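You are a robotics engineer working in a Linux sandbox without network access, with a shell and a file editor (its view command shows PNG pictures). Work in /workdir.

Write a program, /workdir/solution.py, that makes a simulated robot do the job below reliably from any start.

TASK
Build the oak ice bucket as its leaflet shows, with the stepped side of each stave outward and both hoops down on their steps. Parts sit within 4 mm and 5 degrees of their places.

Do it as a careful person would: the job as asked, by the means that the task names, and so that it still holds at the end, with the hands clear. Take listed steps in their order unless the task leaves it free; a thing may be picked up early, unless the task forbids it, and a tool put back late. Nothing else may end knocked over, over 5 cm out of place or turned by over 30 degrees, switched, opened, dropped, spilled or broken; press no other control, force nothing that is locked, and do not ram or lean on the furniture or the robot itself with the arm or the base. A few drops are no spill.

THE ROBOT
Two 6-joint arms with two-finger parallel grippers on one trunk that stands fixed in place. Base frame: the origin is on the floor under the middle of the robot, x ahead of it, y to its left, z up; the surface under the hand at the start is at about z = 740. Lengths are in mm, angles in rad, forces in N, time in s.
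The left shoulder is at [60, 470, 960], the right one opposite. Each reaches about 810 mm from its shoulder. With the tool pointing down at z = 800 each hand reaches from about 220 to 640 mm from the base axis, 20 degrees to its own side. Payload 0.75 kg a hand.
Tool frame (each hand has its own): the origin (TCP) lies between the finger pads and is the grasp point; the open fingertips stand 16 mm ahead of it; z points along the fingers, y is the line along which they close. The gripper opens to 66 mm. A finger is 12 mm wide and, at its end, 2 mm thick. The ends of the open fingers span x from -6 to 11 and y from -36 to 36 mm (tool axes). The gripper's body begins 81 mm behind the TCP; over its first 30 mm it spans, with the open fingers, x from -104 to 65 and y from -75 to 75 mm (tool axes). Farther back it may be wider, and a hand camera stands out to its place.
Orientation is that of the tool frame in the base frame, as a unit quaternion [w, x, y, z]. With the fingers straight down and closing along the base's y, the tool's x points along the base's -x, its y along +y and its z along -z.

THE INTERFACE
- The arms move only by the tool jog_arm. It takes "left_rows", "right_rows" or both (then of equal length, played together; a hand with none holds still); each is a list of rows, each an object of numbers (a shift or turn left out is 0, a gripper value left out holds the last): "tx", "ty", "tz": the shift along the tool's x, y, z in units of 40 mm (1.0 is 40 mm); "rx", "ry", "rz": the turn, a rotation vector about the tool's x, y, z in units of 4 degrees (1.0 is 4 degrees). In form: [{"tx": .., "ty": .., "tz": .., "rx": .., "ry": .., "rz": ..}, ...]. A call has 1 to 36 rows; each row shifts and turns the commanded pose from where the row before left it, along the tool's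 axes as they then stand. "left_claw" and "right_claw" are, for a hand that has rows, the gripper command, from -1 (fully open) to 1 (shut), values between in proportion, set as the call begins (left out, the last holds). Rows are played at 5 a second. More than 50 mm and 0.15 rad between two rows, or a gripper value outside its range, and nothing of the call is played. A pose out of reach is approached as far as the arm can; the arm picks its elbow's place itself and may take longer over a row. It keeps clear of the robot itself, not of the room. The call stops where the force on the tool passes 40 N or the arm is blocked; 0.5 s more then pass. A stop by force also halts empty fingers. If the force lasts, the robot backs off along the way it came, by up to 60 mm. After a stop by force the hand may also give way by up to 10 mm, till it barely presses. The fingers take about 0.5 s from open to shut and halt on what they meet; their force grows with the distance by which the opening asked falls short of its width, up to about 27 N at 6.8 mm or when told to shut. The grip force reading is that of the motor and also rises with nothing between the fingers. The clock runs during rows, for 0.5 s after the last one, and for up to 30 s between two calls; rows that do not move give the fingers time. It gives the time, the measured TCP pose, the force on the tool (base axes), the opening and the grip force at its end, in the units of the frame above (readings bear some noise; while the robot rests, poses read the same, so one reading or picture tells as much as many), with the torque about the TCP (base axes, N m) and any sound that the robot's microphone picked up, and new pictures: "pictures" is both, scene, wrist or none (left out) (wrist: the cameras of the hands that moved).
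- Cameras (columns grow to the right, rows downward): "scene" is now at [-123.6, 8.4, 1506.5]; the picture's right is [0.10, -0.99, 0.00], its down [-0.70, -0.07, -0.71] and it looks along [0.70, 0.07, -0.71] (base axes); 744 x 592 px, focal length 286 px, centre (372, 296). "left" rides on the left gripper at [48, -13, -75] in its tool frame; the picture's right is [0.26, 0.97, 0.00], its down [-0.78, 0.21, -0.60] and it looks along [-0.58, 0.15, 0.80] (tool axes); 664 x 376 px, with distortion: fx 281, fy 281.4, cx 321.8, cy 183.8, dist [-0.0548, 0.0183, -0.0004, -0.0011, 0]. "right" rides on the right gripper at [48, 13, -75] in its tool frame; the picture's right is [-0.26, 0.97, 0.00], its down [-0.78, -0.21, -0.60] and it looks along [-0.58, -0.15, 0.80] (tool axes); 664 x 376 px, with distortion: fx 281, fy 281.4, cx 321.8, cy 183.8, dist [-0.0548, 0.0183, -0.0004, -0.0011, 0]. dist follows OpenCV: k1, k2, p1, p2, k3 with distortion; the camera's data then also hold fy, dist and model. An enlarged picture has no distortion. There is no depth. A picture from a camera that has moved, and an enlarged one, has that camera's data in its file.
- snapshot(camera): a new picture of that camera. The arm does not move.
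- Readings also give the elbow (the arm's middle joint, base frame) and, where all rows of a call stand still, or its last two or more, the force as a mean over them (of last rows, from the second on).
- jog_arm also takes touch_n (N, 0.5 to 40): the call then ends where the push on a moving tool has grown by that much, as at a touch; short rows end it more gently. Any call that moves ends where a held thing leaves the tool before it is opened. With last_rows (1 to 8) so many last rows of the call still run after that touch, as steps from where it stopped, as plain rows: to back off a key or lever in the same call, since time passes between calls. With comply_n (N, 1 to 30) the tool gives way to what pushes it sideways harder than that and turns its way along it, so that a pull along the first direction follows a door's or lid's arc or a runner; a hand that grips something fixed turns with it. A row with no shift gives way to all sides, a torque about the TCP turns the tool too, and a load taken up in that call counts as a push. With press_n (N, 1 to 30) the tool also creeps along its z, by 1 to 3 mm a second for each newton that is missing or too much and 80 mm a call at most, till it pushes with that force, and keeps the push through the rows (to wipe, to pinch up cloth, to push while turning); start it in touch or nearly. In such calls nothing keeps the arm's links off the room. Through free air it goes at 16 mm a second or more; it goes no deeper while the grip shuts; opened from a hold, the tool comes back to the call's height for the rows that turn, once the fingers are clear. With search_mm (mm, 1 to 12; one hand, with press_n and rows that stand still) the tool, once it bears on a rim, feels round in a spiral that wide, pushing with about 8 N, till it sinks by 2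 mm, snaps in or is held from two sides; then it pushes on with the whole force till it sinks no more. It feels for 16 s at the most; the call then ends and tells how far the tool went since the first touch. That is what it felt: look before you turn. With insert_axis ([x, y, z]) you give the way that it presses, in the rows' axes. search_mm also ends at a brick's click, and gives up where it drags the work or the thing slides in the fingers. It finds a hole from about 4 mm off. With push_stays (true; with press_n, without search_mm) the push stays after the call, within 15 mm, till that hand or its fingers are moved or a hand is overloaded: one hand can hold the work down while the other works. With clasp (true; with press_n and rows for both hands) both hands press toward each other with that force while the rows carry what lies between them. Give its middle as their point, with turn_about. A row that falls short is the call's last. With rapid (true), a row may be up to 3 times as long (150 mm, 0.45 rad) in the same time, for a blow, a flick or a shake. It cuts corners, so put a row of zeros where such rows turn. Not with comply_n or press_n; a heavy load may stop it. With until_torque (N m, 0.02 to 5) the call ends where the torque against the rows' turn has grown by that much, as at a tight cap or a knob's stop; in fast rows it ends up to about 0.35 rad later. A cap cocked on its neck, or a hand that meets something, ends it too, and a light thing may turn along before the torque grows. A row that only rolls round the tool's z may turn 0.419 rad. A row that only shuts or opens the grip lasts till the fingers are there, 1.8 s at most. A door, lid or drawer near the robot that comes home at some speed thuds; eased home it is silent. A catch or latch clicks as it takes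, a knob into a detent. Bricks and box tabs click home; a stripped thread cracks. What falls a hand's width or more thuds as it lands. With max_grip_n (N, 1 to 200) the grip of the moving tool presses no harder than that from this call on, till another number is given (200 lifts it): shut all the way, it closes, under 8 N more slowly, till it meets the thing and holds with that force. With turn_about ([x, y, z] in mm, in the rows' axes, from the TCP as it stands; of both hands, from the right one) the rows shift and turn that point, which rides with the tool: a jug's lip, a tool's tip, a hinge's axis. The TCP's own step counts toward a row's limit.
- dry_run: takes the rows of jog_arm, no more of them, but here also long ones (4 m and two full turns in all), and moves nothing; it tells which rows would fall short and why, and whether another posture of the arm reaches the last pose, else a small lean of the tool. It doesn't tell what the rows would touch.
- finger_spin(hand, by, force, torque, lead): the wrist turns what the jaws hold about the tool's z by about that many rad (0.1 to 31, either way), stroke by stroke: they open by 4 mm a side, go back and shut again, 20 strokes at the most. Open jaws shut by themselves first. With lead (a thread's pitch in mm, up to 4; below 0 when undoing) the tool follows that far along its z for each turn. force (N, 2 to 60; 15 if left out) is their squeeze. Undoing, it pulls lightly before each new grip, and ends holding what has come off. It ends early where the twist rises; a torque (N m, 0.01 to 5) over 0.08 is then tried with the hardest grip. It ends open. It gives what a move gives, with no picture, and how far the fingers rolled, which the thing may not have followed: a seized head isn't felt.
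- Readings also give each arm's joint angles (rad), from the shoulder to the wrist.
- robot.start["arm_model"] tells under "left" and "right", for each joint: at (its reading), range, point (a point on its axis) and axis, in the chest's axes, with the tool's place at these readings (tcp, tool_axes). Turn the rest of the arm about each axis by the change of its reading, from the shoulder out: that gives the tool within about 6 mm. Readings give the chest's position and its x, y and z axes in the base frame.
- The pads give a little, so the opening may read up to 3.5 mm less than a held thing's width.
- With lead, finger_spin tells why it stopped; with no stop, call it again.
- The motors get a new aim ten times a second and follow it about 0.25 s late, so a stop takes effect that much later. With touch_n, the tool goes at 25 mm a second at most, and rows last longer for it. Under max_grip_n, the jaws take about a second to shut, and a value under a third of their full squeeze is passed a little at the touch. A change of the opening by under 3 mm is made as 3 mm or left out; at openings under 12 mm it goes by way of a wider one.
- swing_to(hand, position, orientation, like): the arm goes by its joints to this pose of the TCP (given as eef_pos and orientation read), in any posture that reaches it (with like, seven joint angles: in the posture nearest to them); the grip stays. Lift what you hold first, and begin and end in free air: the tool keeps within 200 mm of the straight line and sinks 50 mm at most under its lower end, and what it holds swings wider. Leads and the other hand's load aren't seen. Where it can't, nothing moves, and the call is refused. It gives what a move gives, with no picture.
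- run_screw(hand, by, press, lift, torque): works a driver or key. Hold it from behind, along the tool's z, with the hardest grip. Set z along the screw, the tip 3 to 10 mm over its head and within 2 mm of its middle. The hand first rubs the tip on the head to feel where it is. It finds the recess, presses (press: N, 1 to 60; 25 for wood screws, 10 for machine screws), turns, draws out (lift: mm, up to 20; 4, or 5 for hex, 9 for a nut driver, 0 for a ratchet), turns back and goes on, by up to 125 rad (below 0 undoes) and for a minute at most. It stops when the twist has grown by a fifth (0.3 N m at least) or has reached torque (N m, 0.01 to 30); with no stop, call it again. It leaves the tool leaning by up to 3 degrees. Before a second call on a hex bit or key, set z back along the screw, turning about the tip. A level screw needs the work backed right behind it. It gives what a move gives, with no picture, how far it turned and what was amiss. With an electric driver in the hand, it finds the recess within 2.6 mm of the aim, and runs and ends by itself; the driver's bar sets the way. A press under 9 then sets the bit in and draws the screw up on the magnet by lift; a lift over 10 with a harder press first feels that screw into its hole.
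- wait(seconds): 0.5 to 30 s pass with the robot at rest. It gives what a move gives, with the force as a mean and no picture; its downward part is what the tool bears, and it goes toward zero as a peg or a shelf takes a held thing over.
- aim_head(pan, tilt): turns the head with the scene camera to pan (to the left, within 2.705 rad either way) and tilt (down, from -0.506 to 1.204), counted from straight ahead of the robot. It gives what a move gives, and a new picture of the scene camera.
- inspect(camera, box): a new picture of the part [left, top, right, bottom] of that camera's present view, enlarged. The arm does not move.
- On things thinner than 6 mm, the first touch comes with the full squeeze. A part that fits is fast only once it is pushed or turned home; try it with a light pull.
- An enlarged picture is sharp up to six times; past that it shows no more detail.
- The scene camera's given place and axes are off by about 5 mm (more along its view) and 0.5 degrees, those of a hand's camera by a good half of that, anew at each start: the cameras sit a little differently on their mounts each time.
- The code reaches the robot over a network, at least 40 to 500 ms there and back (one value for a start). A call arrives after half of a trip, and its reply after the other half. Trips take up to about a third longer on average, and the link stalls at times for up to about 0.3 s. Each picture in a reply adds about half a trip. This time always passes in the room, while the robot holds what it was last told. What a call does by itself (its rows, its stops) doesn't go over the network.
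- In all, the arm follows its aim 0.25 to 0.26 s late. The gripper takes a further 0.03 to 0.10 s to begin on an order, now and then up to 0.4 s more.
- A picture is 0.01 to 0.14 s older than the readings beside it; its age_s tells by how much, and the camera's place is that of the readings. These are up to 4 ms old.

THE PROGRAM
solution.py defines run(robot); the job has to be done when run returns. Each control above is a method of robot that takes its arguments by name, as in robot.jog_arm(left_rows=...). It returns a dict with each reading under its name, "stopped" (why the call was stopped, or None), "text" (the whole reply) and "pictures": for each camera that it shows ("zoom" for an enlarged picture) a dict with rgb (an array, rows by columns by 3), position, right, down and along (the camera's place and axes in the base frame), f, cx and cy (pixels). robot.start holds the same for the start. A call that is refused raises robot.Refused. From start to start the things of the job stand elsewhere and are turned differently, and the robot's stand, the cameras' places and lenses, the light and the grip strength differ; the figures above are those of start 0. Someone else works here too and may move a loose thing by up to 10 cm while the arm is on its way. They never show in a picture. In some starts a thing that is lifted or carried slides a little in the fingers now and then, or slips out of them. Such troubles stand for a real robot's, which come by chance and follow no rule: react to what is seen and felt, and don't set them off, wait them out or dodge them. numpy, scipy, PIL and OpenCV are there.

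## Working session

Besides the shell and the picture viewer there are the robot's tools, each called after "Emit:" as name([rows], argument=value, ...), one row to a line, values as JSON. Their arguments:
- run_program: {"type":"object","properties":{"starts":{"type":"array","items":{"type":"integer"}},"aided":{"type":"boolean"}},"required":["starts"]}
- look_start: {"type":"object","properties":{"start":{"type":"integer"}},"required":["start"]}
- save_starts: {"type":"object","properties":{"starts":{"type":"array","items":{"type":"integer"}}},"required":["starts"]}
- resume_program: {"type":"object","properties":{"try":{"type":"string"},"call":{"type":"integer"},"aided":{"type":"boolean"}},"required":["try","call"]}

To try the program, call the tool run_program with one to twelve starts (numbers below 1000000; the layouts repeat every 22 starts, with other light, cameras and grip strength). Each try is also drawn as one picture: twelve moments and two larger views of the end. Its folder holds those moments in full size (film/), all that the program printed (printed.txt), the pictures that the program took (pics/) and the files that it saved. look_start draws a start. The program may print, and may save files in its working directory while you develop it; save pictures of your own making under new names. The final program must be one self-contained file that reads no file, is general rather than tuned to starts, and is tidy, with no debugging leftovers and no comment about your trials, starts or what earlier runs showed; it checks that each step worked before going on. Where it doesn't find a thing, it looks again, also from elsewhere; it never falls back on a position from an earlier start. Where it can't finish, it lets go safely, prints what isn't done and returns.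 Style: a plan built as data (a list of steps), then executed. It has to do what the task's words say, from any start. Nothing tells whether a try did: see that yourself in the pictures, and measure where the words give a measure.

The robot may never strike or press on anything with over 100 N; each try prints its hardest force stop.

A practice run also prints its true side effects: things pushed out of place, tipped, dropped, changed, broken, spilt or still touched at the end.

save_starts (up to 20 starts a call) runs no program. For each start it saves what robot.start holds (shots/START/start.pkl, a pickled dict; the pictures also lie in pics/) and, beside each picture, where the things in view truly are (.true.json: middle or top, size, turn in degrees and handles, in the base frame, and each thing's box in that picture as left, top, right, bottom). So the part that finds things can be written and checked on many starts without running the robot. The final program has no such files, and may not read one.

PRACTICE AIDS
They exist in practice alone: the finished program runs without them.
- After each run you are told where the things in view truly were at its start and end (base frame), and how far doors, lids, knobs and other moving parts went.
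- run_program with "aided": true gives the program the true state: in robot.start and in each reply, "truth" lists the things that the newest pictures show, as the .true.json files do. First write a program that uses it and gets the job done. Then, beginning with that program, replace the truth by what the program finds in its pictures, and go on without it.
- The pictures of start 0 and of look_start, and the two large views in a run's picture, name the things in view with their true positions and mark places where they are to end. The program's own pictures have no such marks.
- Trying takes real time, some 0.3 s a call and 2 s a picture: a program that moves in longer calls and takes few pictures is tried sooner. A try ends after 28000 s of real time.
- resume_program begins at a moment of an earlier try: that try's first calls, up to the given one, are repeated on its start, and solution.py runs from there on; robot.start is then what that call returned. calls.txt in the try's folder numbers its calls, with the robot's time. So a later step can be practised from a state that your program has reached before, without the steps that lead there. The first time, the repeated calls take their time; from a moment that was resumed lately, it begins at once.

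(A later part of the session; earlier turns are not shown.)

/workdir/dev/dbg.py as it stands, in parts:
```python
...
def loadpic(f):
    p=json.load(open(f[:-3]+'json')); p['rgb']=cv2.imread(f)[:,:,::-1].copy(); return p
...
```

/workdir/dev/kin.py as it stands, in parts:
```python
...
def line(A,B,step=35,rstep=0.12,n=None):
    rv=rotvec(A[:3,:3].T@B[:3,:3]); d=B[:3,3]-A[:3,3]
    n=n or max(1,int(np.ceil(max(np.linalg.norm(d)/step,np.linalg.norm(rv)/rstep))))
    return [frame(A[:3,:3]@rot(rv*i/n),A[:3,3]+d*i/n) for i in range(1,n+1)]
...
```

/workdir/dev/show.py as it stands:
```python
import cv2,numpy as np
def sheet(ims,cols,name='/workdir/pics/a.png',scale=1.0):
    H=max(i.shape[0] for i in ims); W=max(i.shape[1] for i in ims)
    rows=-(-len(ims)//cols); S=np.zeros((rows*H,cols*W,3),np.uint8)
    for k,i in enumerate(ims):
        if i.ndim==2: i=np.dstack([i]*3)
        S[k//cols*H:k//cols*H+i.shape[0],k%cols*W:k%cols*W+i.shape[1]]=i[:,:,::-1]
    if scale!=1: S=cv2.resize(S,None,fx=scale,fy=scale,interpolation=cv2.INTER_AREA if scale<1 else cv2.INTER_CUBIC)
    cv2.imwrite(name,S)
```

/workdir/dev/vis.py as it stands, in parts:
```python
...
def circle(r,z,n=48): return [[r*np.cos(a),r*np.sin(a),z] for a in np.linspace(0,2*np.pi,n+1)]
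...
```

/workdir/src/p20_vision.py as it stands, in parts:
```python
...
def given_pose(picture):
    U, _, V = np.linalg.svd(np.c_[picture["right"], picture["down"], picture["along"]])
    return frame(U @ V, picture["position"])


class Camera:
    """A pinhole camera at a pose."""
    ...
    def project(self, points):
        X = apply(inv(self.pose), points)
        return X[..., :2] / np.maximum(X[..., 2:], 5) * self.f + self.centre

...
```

```bash
cd /workdir; cat dev/det.py; ls shots shots/0 shots/0/pics; cat shots/0/pics/*scene*.true.json | head -c 3000
```

```text
from vis import *
STAVE=Shape(*stave_parts(G),thin=1.3); 
def coarse_parts(g):
    lines,hulls=stave_parts(g); out=[]
    for pts,n in lines:
        if len(pts)==5 and abs(pts[0][2]-pts[2][2])<1e-6 and not np.allclose(pts[0],pts[-1]): pts=pts[::2]
        out+=[([a,b],n) for a,b in zip(pts[:-1],pts[1:]) if np.linalg.norm(np.subtract(a,b))>6]
    return out,hulls
ROUGH=Shape(*coarse_parts(G),step=13.,thin=2.5)
def templates():
    out=[]
    for beta in np.radians([0,14,25,33,40,46,52,57,62,67,-14,-25,-33,-40,-46,-52,-57,-62,-67]):
        for rho in np.arange(16)*np.pi/8:
            R=Ry(np.pi/2-beta)@Rz(rho); P=ROUGH.P@R.T; D=ROUGH.D@R.T; w=ROUGH.visible(R[2]*1e4)*ROUGH.L*np.hypot(D[:,0],D[:,1]); i=np.nonzero(w>2)[0]
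            mid=np.abs(ROUGH.P[:,2])<20
            for j in (np.argmin(np.where(mid,P[:,1],99)),np.argmax(np.where(mid,P[:,1],-99))):
                A=frame(R,-R@[*ROUGH.P[j,:2],0])
                out.append((beta,A,np.float32(np.c_[tf(A,ROUGH.P[i]),np.ones(len(i))].T),np.rint(np.arctan2(D[i,1],D[i,0])*BINS/np.pi).astype(np.int32),np.float32(w[i])))
    return out
TEMPLATES=templates()
def odds_maps(view,sg):
    out=np.zeros((BINS,view.h//2+1,view.w//2+1),np.float32); y,x=np.mgrid[0:view.h:2,0:view.w:2]
    for k in range(BINS):
        e=view.near[k,::2,::2]; hit=view.wt[e]*np.exp(-0.5*((view.xy[e,0]-x)**2+(view.xy[e,1]-y)**2)/sg**2)
        bg=cv2.GaussianBlur(hit,(0,0),2.5*sg); out[k,:e.shape[0],:e.shape[1]]=np.log(0.45+0.55*hit/(bg*.8+0.15))*~view.hidden[::2,::2]
    out[:,[0,-1]]=out[:,:,[0,-1]]=-0.2
    return out
def anchors(view,px,keep):
    """Points on long straight edges, a few millimetres apart."""
    t=np.c_[-view.nrm[:,1],view.nrm[:,0]]; k=np.rint(view.ang*BINS/np.pi).astype(int)%BINS; q=np.zeros(len(t)); d=np.zeros(t.shape)
    for s in np.linspace(-10,10,8)*px:
        p=view.xy+t*s; e=view.near[k,np.clip(p[:,1]+.5,0,view.h-1).astype(int),np.clip(p[:,0]+.5,0,view.w-1).astype(int)]
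        w=view.wt[e]*(np.linalg.norm(view.xy[e]-p,axis=1)<1+.08*abs(s)); q+=w/8; d+=(w*s)[:,None]*(view.xy[e]-view.xy)
    i=np.nonzero((q>0.6)&keep)[0]; i=i[np.argsort(-q[i])]; cell=np.c_[view.xy[i]//(4*px),k[i]//4].astype(int)
    i=i[np.unique(cell,axis=0,return_index=True)[1]]
    return view.xy[i],d[i]/np.linalg.norm(d[i],axis=1)[:,None]
def seeds(view,keep,count=1500,table=740):
    mid=view.on_plane(view.xy[keep].mean(0),table+25); px=view.f/((mid-view.pose[:3,3])@view.pose[:3,2])
    xy,t=anchors(view,px,keep); xy=np.r_[xy,xy]; t=np.r_[t,-t]; maps=odds_maps(view,1.7*px); _,H,W=maps.shape; flat=np.concatenate([maps]*3).ravel()
    ez=-view.rays(xy); ex=view.rays(xy+t)+ez; ex-=ez*(ex*ez).sum(1)[:,None]; ex/=np.linalg.norm(ex,axis=1)[:,None]
    F=np.tile(np.eye(4),(len(xy),1,1)); F[:,:3,:3]=np.stack([ex,np.cross(ez,ex),ez],-1)
    k0=np.rint(np.arctan2(t[:,0],-t[:,1])*BINS/np.pi).astype(np.int32)%BINS+BINS
    Kp=np.array([[view.f/2,0,view.c[0]/2+.5],[0,view.f/2,view.c[1]/2+.5],[0,0,1]])@inv(view.pose)[:3]
    found=[]
    for beta in sorted({tp[0] for tp in TEMPLATES}):
        up=np.cos(beta)*ex[:,2]+np.sin(beta)*ez[:,2]; i=np.nonzero((np.abs(up)<0.55)|(up>0.88))[0]
        if not len(i): continue
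        Fi=F[i]; Fi[:,:3,3]=view.on_plane(xy[i],table+18+52*np.abs(up[i])); Q=np.float32(Kp@Fi).transpose(1,0,2).reshape(-1,4)
        group=[tp for tp in TEMPLATES if tp[0]==beta]; S=[]
        for _,A,P,k,w in group:
            x,y,z=(Q@P).reshape(3,len(i),-1)
            idx=np.clip(y/z,0,H-1).astype(np.int32)*W+np.clip(x/z,0,W-1).astype(np.int32)+(k0[i,None]*(H*W)-k*(H*W))
            S.append(flat.take(idx,mode='clip')@w)
        S=np.array(S); j=S.argmax(0); found.append((S.max(0)-25*np.minimum(np.abs(up[i]),1-np.abs(up[i])),Fi@np.array([tp[1] for tp in group])[j]))
    s=np.concatenate([f[0] for f in found]); T=np.concatenate([f[1] for f in found]); o=np.argsort(-s)[:count*12]; T=T[o]
    cell=np.unique(view.project(T[:,:3,3])//(25*px),axis=0,return_inverse=True)[1].ravel(); rank=np.zeros(len(T),int); seen={}
    for n,c in enumerate(cell): rank[n]=seen[c]=seen.get(c,-1)+1
    return T[rank<25][:count]
def distinct(view,T,s,count,mm=4,rad=0.25):
    o=np.argsort(-s); T=T[o]; d=T[:,:3,3]-view.pose[:3,3]; p=d/np.linalg.norm(d,axis=1)[:,None]*np.linalg.norm(d,axis=1).mean(); out=[]; alive=np.ones(len(T),bool)
    while alive.any() and len(out)<count:
        i=alive.argmax(); out.append(i); alive&=(np.linalg.norm(p-p[i],axis=1)>mm)|(np.linalg.norm(T[:,:3,:3]-T[i,:3,:3],axis=(1,2))>rad*1.41)
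    return T[out],s[o][out]
def outline(view,T,shape=None):
    im=np.zeros((view.h,view.w),np.uint8)
    for h in (shape or STAVE).hulls: cv2.fillConvexPoly(im,np.int32(cv2.convexHull(np.float32(view.project(tf(T,h))))*8),1,shift=3)
    return im
def clutter(view,T):
    """Length of sharp edge that crosses each stave's face and is not its own."""
    m=match(view,STAVE,T); out=np.zeros(len(T))
    for n in range(len(T)):
        px=view.f*m['iz'][n].mean(); pts=np.c_[m['px'][n],m['py'][n]]; lo,hi=pts.min(0),pts.max(0)
        i=np.nonzero((view.xy>lo).all(1)&(view.xy<hi).all(1))[0]
        body=STAVE.P[:,2]>G['z0']-1; hull=cv2.convexHull(np.float32(pts[body]))[:,0]; d=np.roll(hull,-1,0)-hull; d/=np.linalg.norm(d,axis=1)[:,None]+1e-9
        i=i[(((view.xy[i,None]-hull)*np.c_[-d[:,1],d[:,0]]).sum(2)>2.5*px).all(1)]
        v=m['vis'][n]; q=view.xy[i,None]-pts[v]; a=q[...,0]*m['nx'][n,v]+q[...,1]*m['ny'][n,v]; b=q[...,0]*m['ny'][n,v]-q[...,1]*m['nx'][n,v]
        i=i[~((np.abs(a)<1+.8*px)&(np.abs(b)<3*px+1)).any(1)]
        axis=unit(np.diff(view.project(tf(T[n],[[0,0,0],[0,0,9]])),axis=0)[0]); grain=np.abs(view.nrm[i]@axis)<.15
        c=view.contrast[i]/np.where(grain,.55,.2); out[n]=(view.wt[i]*c*c/(1+c*c)).sum()/px
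    return out
def detect(view,keep=None,rng=np.random.default_rng(0)):
    keep=np.ones(len(view.xy),bool) if keep is None else keep
    T=seeds(view,keep); T=refine([view],ROUGH,T,(2.5,1.8,1.2,.9,.7)); T,s=distinct(view,T,score(view,ROUGH,T,.8),250)
    T=refine([view],STAVE,T,(1,.7,.5)); s=score(view,STAVE,T,.5)-clutter(view,T); T,s=distinct(view,T,s,40,12,.7)
    out=[]
    for t in T:
        C=np.repeat(t[None],14,0); ray=unit(t[:3,3]-view.pose[:3,3]); x=rng.normal(size=(14,6))*[1,1,1,.04,.04,.04]; x[:,:3]+=ray*rng.normal(size=(14,1))*15; x[:,3:]+=t[:3,2]*rng.normal(size=(14,1))*.15; x[0]=0
        C=refine([view],STAVE,nudge(C,x),(1.5,1,.7,.5,.4)); s=score(view,STAVE,C,.4); c=C[s.argmax()]; k=clutter(view,c[None])[0]; out.append((s.max()-k,k,c))
    out.sort(key=lambda o:-o[0]); res=[]; masks=[]
    for s,k,T in out:
        m=outline(view,T)
        if all((m&q).sum()<.5*min(m.sum(),q.sum()) for q in masks): res.append((s,k,T)); masks.append(m)
    return res
def desc(T): return '%s yaw %4d tilt %3d ny %.2f'%(T[:3,3].round(),np.degrees(np.arctan2(T[1,0],T[0,0])),np.degrees(np.arccos(T[2,2])),T[2,1])
if __name__=='__main__':
    from show import *
    import pickle,time
    out=[]
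    for s,i in ((1,3),(2,3),(1,4),(0,5)):
        L=pickle.load(open(f'../runs/005_start{s}/log.pkl','rb')); v=View(L[i]['pic']); t=time.time()
        P=v.on_plane(v.xy,760); c=L[0]['truth'][0]['centre']; keep=(P[:,0]>220)&(P[:,0]<780)&(np.hypot(P[:,0]-c[0],P[:,1]-c[1])>85)
        R=detect(v,keep); print(time.time()-t,[(int(r[0]),int(r[1])) for r in R])
        im=draw(v,[(STAVE,r[2]) for r in R if r[0]>60])
        for r in R:
            if r[0]>60: cv2.putText(im,str(int(r[0])),tuple(np.int32(v.project(r[2][:3,3]))-[12,0]),0,.4,(0,0,0),1)
        out.append(im)
    sheet(out,2); im=cv2.imread('/workdir/pics/a.png'); cv2.imwrite('/workdir/pics/a.png',im[:970])
shots:
0
1
10
11
12
13
14
15
16
17
18
19
2
3
4
5
6
7
8
9

shots/0:
pics
start.pkl

shots/0/pics:
000_left.json
000_left.png
000_left.true.json
000_right.json
000_right.png
000_right.true.json
000_scene.json
000_scene.png
000_scene.true.json
{"time_s": 0.0, "things": [{"name": "bucket bottom", "centre": [526.0, 29.0, 753.0], "size": [152.0, 152.0, 26.0], "yaw": -96.0, "tilt": 0, "foot_top_z": [740.0, 766.0], "box": [363, 300, 407, 337]}, {"name": "oak stave", "centre": [479.0, 325.0, 771.0], "size": [36.0, 15.0, 124.0], "yaw": 98.0, "tilt": 90, "foot_top_z": [764.0, 779.0], "box": [289, 303, 303, 333]}, {"name": "oak stave", "centre": [553.0, 405.0, 760.0], "size": [36.0, 15.0, 124.0], "yaw": -53.0, "tilt": 85, "foot_top_z": [747.0, 773.0], "box": [272, 290, 291, 313]}, {"name": "oak stave", "centre": [482.0, 243.0, 812.0], "size": [36.0, 15.0, 124.0], "yaw": -90.0, "tilt": 0, "foot_top_z": [750.0, 874.0], "box": [312, 295, 326, 321]}, {"name": "oak stave", "centre": [482.0, 192.0, 812.0], "size": [36.0, 15.0, 124.0], "yaw": -90.0, "tilt": 0, "foot_top_z": [750.0, 874.0], "box": [327, 296, 340, 323]}, {"name": "oak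 stave", "centre": [611.0, 456.0, 746.0], "size": [36.0, 15.0, 124.0], "yaw": 112.0, "tilt": 93, "foot_top_z": [734.0, 758.0], "box": [269, 282, 278, 303]}, {"name": "oak stave", "centre": [609.0, 392.0, 762.0], "size": [36.0, 15.0, 124.0], "yaw": -36.0, "tilt": 96, "foot_top_z": [738.0, 785.0], "box": [286, 287, 302, 298]}, {"name": "oak stave", "centre": [356.0, 330.0, 747.0], "size": [36.0, 15.0, 124.0], "yaw": 152.0, "tilt": 90, "foot_top_z": [740.0, 755.0], "box": [269, 339, 303, 365]}, {"name": "oak stave", "centre": [379.0, 274.0, 751.0], "size": [36.0, 15.0, 124.0], "yaw": -160.0, "tilt": 86, "foot_top_z": [739.0, 763.0], "box": [283, 339, 324, 353]}, {"name": "oak stave", "centre": [633.0, 348.0, 812.0], "size": [36.0, 15.0, 124.0], "yaw": -90.0, "tilt": 0, "foot_top_z": [750.0, 874.0], "box": [296, 272, 307, 288]}, {"name": "oak stave", "centre": [454.0, 288.0, 762.0], "size": [36.0, 15.0, 124.0], "yaw": -86.0, "tilt": 111, "foot_top_z": [732.0, 793.0], "box": [298, 307, 313, 342]}, {"name": "oak stave", "centre": [632.0, 244.0, 812.0], "size": [36.0, 15.0, 124.0], "yaw": -90.0, "tilt": 0, "foot_top_z": [750.0, 874.0], "box": [324, 265, 334, 291]}, {"name": "oak stave", "centre": [650.0, 97.0, 747.0], "size": [36.0, 15.0, 124.0], "yaw": -149.0, "tilt": 90, "foot_top_z": [740.0, 755.0], "box": [353, 285, 386, 300]}, {"name": "black hoop", "centre": [608.0, -189.0, 757.0], "size": [145.0, 145.0, 18.0], "yaw": -91.0, "tilt": 0, "foot_top_z": [748.0, 766.0], "box": [426, 289, 468, 321]}, {"name": "brass hoop", "centre": [452.0, -347.0, 757.0], "size": [139.0, 139.0, 18.0], "yaw": -91.0, "tilt": 0, "foot_top_z": [748.0, 766.0], "box": [477, 325, 525, 365]}, {"name": "steel liner", "centre": [614.0, -354.0, 802.0], "size": [110.0, 110.0, 108.0], "yaw": -91.0, "tilt":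 0, "foot_top_z": [748.0, 856.0], "box": [477, 276, 520, 320]}]}
```

View /workdir/start0/pics/000_scene.png

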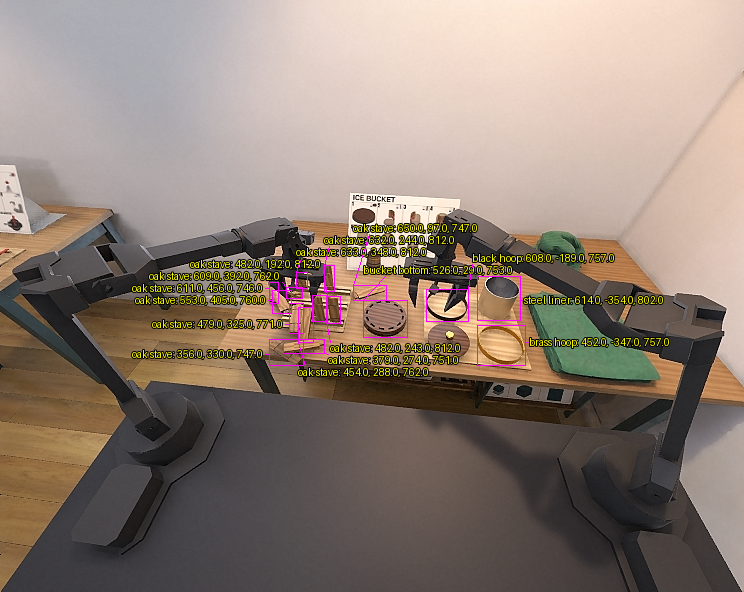

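```bash
cd /workdir/dev; cat > /tmp/l.py <<'E'
import sys; sys.path.insert(0,'/workdir/dev')
from dbg import *
for r in ['005_start0','005_start1','005_start2','005_start3','006_start9','006_start13']:
    L=pickle.load(open(f'/workdir/runs/{r}/log.pkl','rb'))
    print(r,len(L),[ (l.get('tag'),l['pic']['rgb'].shape[:2],int(l['pic']['f'])) if 'pic' in l else list(l) for l in L][:14], list(L[0]))
ims=[]
for r,i in (('005_start0',0),('005_start1',1),('005_start1',3),('005_start2',3),('005_start1',4),('005_start0',5)):
    L=pickle.load(open(f'/workdir/runs/{r}/log.pkl','rb')); ims.append(L[i]['pic']['rgb'])
sheet(ims,2)
E
OPENBLAS_NUM_THREADS=1 python /tmp/l.py
```

```text
005_start0 13 [('wide', (592, 744), 286), ('bottom', (592, 744), 3135), ('tray', (592, 744), 1388), ('pile', (592, 744), 1167), ('stave', (377, 664), 530), ('stave', (377, 664), 530), ('stave', (377, 664), 530), ('cal', (377, 664), 530), ('cal', (377, 664), 530), ('cal', (377, 664), 530), ('cal', (377, 664), 530), ('cal', (377, 664), 530), ('cal', (377, 664), 530)] ['cam', 'pic', 'truth', 'tag']
005_start1 13 [('wide', (592, 744), 334), ('bottom', (592, 744), 3243), ('tray', (592, 744), 1454), ('pile', (592, 744), 1177), ('stave', (377, 664), 530), ('stave', (377, 664), 530), ('stave', (377, 664), 530), ('cal', (377, 664), 530), ('cal', (377, 664), 530), ('cal', (377, 664), 530), ('cal', (377, 664), 530), ('cal', (377, 664), 530), ('cal', (377, 664), 530)] ['cam', 'pic', 'truth', 'tag']
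005_start2 13 [('wide', (592, 744), 313), ('bottom', (592, 744), 2857), ('tray', (592, 744), 1246), ('pile', (592, 744), 1183), ('stave', (377, 664), 530), ('stave', (377, 664), 530), ('stave', (377, 664), 530), ('cal', (377, 664), 530), ('cal', (377, 664), 530), ('cal', (377, 664), 530), ('cal', (377, 664), 530), ('cal', (377, 664), 530), ('cal', (377, 664), 530)] ['cam', 'pic', 'truth', 'tag']
005_start3 12 [('wide', (592, 744), 282), ('bottom', (592, 744), 3154), ('tray', (592, 744), 1370), ('pile', (592, 744), 1160), ('stave', (377, 664), 530), ('stave', (377, 664), 530), ('cal', (377, 664), 530), ('cal', (377, 664), 530), ('cal', (377, 664), 530), ('cal', (377, 664), 530), ('cal', (377, 664), 530), ('cal', (377, 664), 530)] ['cam', 'pic', 'truth', 'tag']
006_start9 57 [('wide', (592, 744), 349), ('bottom', (592, 744), 2689), ('pile', (592, 744), 1163), ('cal', (377, 664), 683), ('cal', (377, 664), 885), ('cal', (377, 664), 681), ('cal', (377, 664), 765), ('cal', (377, 664), 900), ('cal', (377, 664), 885), ('cal', (377, 664), 949), ('cal', (377, 664), 930), ('cal', (377, 664), 840), ('cal', (377, 664), 743), ('cal', (377, 664), 789)] ['cam', 'pic', 'truth', 'tag']
006_start13 57 [('wide', (592, 744), 358), ('bottom', (592, 744), 2721), ('pile', (592, 744), 1160), ('cal', (377, 664), 848), ('cal', (377, 664), 673), ('cal', (377, 664), 812), ('cal', (377, 664), 753), ('cal', (377, 664), 933), ('cal', (377, 664), 950), ('cal', (377, 664), 763), ('cal', (377, 664), 681), ('cal', (377, 664), 814), ('cal', (377, 664), 949), ('cal', (377, 664), 691)] ['cam', 'pic', 'truth', 'tag']
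```

View /workdir/pics/a.png

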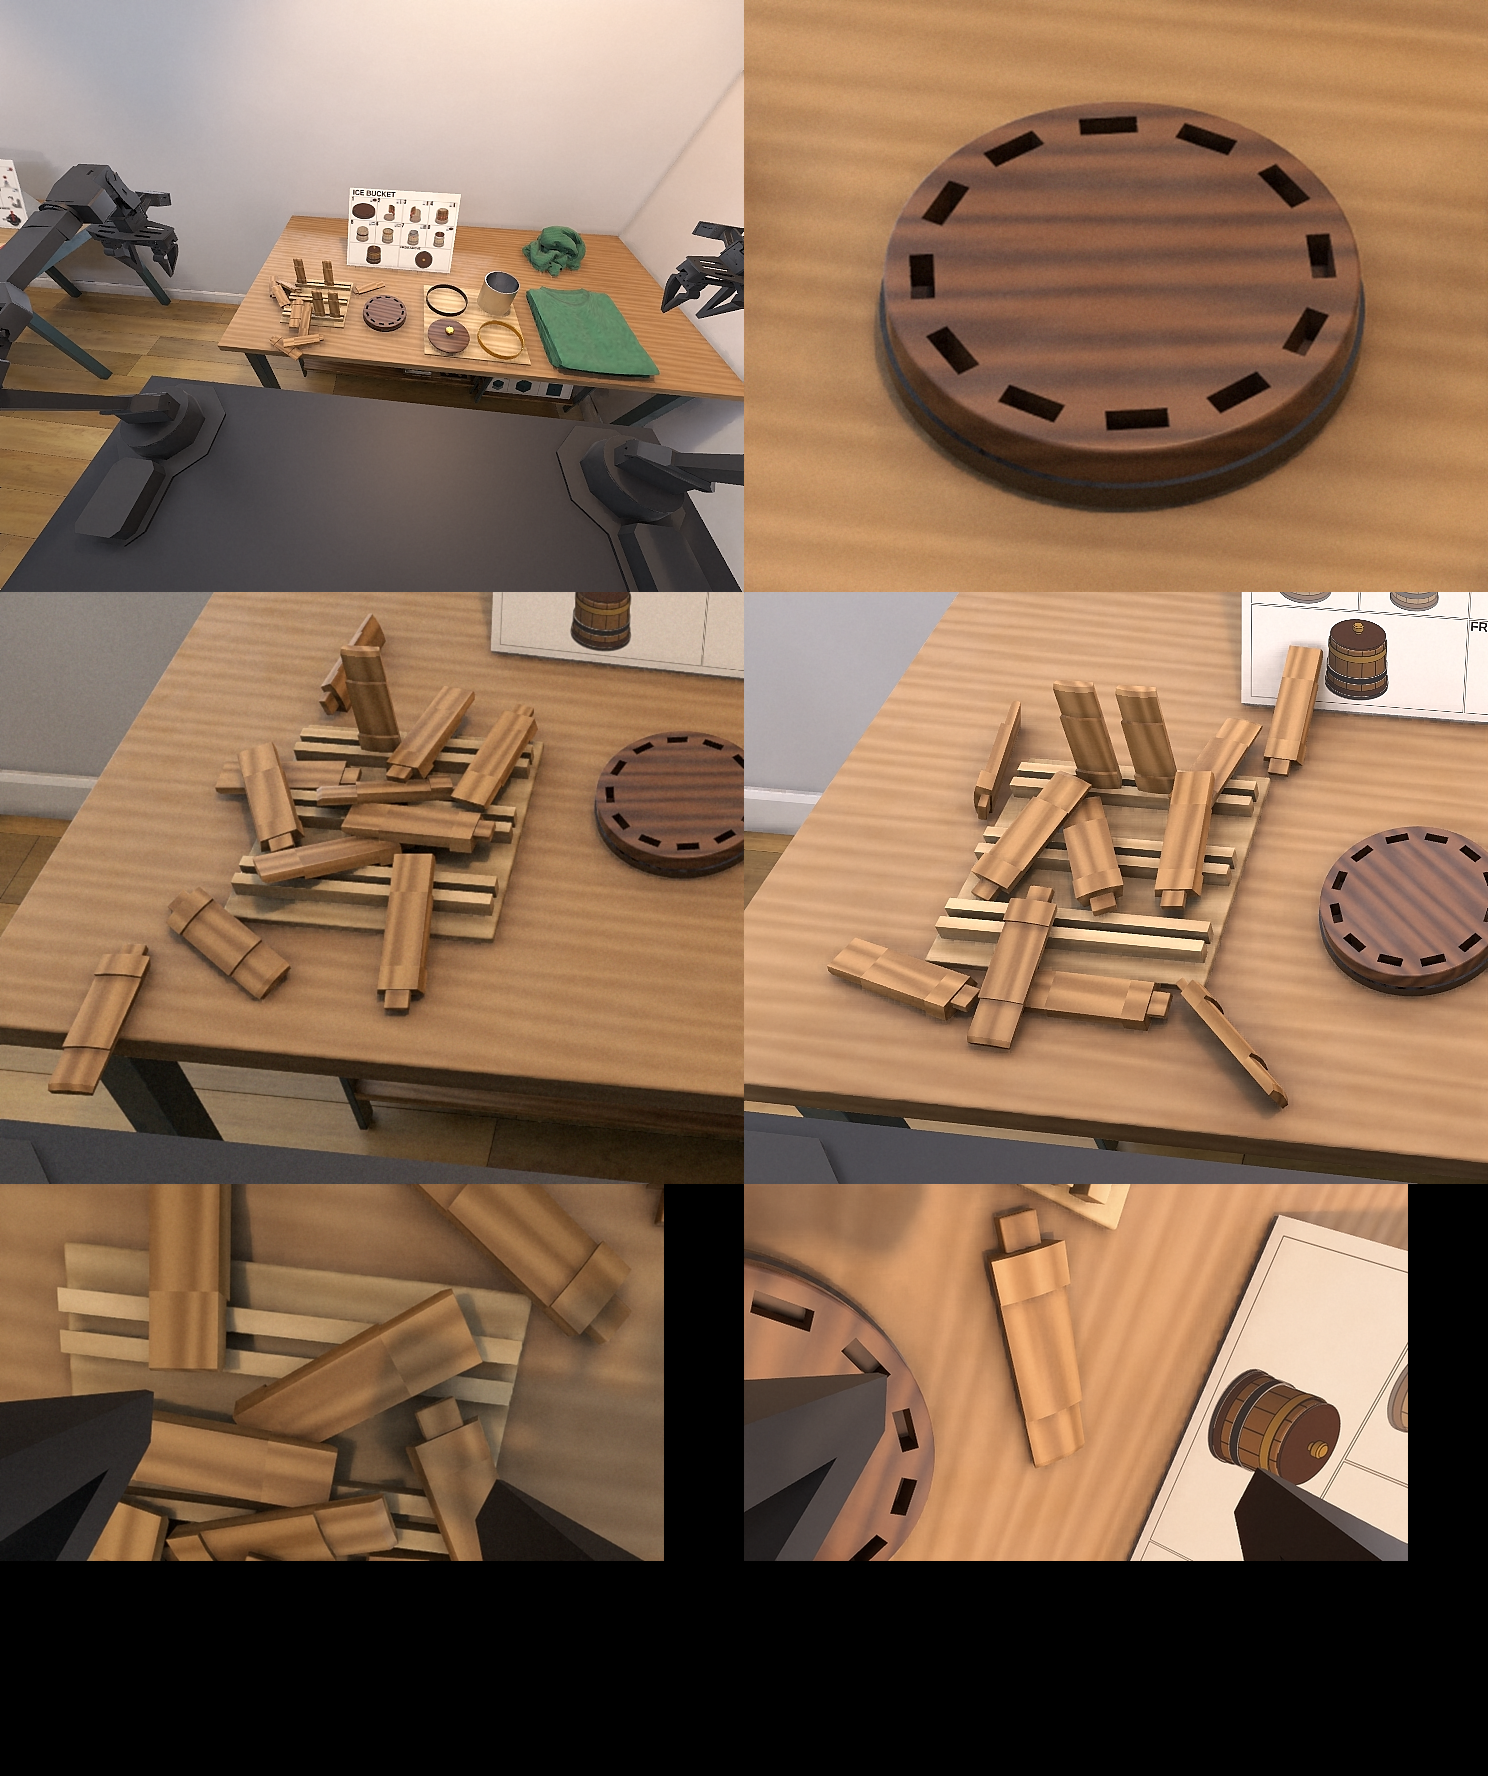

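```bash
cd /workdir/dev; cat > /tmp/l.py <<'E'
import sys; sys.path.insert(0,'/workdir/dev')
from dbg import *
ims=[]
for s in range(20):
    T=json.load(open(f'/workdir/shots/{s}/pics/000_scene.true.json'))['things']
    p=loadpic(f'/workdir/shots/{s}/pics/000_scene.png'); c=Camera(p,given_pose(p))
    ys,xs=np.meshgrid(np.arange(600,-560,-3.),np.arange(850,200,-3.))
    uv=np.float32(c.project(np.stack([xs,ys,np.full(xs.shape,740)],-1))); im=cv2.remap(p['rgb'],uv[...,0],uv[...,1],cv2.INTER_CUBIC)
    def px(q): return (int((600-q[1])/3),int((850-q[0])/3))
    for sd in (1,-1): cv2.circle(im,px((60,470*sd)),int(590/3),(0,255,0),1)
    for x in (300,400): cv2.line(im,px((x,-100)),px((x,100)),(0,0,255),1)
    cv2.putText(im,str(s),(5,20),0,.6,(255,0,0),2); ims.append(im)
    print(s,[(t['name'][:9],[int(x) for x in t['centre'][:2]],int(t['yaw'])) for t in T if t['name']!='oak stave'],sum(t['name']=='oak stave' for t in T))
sheet(ims,4)
E
OPENBLAS_NUM_THREADS=1 python /tmp/l.py
```

```text
0 [('bucket bo', [526, 29], -96), ('black hoo', [608, -189], -91), ('brass hoo', [452, -347], -91), ('steel lin', [614, -354], -91)] 12
1 [('bucket bo', [555, 77], -80), ('black hoo', [599, -120], -173), ('brass hoo', [365, -289], 81), ('steel lin', [596, -304], -90)] 12
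2 [('bucket bo', [439, 112], 51), ('black hoo', [537, -90], -90), ('brass hoo', [327, -257], -172), ('steel lin', [545, -255], -90)] 12
3 [('bucket bo', [520, -19], -8), ('black hoo', [548, -243], -92), ('brass hoo', [390, -398], -92), ('steel lin', [551, -408], -92)] 12
4 [('bucket bo', [483, -72], -77), ('black hoo', [523, -276], -86), ('brass hoo', [363, -448], 13), ('steel lin', [541, -440], -86)] 12
5 [('bucket bo', [564, 45], -111), ('black hoo', [581, -155], -90), ('brass hoo', [426, -314], -90), ('steel lin', [588, -320], -90)] 12
6 [('bucket bo', [552, 23], 114), ('black hoo', [587, -190], -90), ('brass hoo', [433, -350], -90), ('steel lin', [595, -355], -90)] 12
7 [('bucket bo', [520, 15], -87), ('black hoo', [589, -189], -93), ('brass hoo', [426, -341], -93), ('steel lin', [578, -370], -4)] 12
8 [('bucket bo', [414, -19], -94), ('black hoo', [551, -209], -2), ('brass hoo', [386, -395], -90), ('steel lin', [548, -400], -90)] 12
9 [('bucket bo', [408, 8], 99), ('black hoo', [520, -184], -88), ('brass hoo', [371, -349], -88), ('steel lin', [533, -348], -88)] 12
10 [('bucket bo', [551, 31], -80), ('black hoo', [629, -183], -91), ('brass hoo', [471, -339], -91), ('steel lin', [633, -349], -91)] 12
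11 [('bucket bo', [414, 78], 90), ('black hoo', [502, -120], -90), ('brass hoo', [347, -279], -90), ('steel lin', [509, -285], -90)] 12
12 [('bucket bo', [383, 40], 118), ('black hoo', [537, -190], -90), ('brass hoo', [355, -346], -78), ('steel lin', [509, -351], 4)] 12
13 [('bucket bo', [416, 30], 58), ('black hoo', [553, -178], -89), ('brass hoo', [358, -324], -79), ('steel lin', [539, -335], -166)] 12
14 [('bucket bo', [436, -28], 49), ('black hoo', [587, -240], -90), ('brass hoo', [433, -400], -90), ('steel lin', [579, -388], -96)] 12
15 [('bucket bo', [381, 74], 158), ('black hoo', [530, -140], -89), ('brass hoo', [387, -309], -90), ('steel lin', [542, -304], -89)] 12
16 [('bucket bo', [590, -92], -124), ('black hoo', [587, -290], -90), ('brass hoo', [366, -455], -81), ('steel lin', [555, -462], 15)] 12
17 [('bucket bo', [463, 27], 168), ('black hoo', [537, -190], -90), ('brass hoo', [338, -355], -13), ('steel lin', [545, -355], -90)] 12
18 [('bucket bo', [524, -18], 110), ('black hoo', [614, -223], -91), ('brass hoo', [458, -382], -91), ('steel lin', [620, -388], -91)] 12
19 [('bucket bo', [417, 113], -99), ('black hoo', [501, -80], -87), ('brass hoo', [356, -248], -87), ('steel lin', [518, -244], -87)] 12
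```

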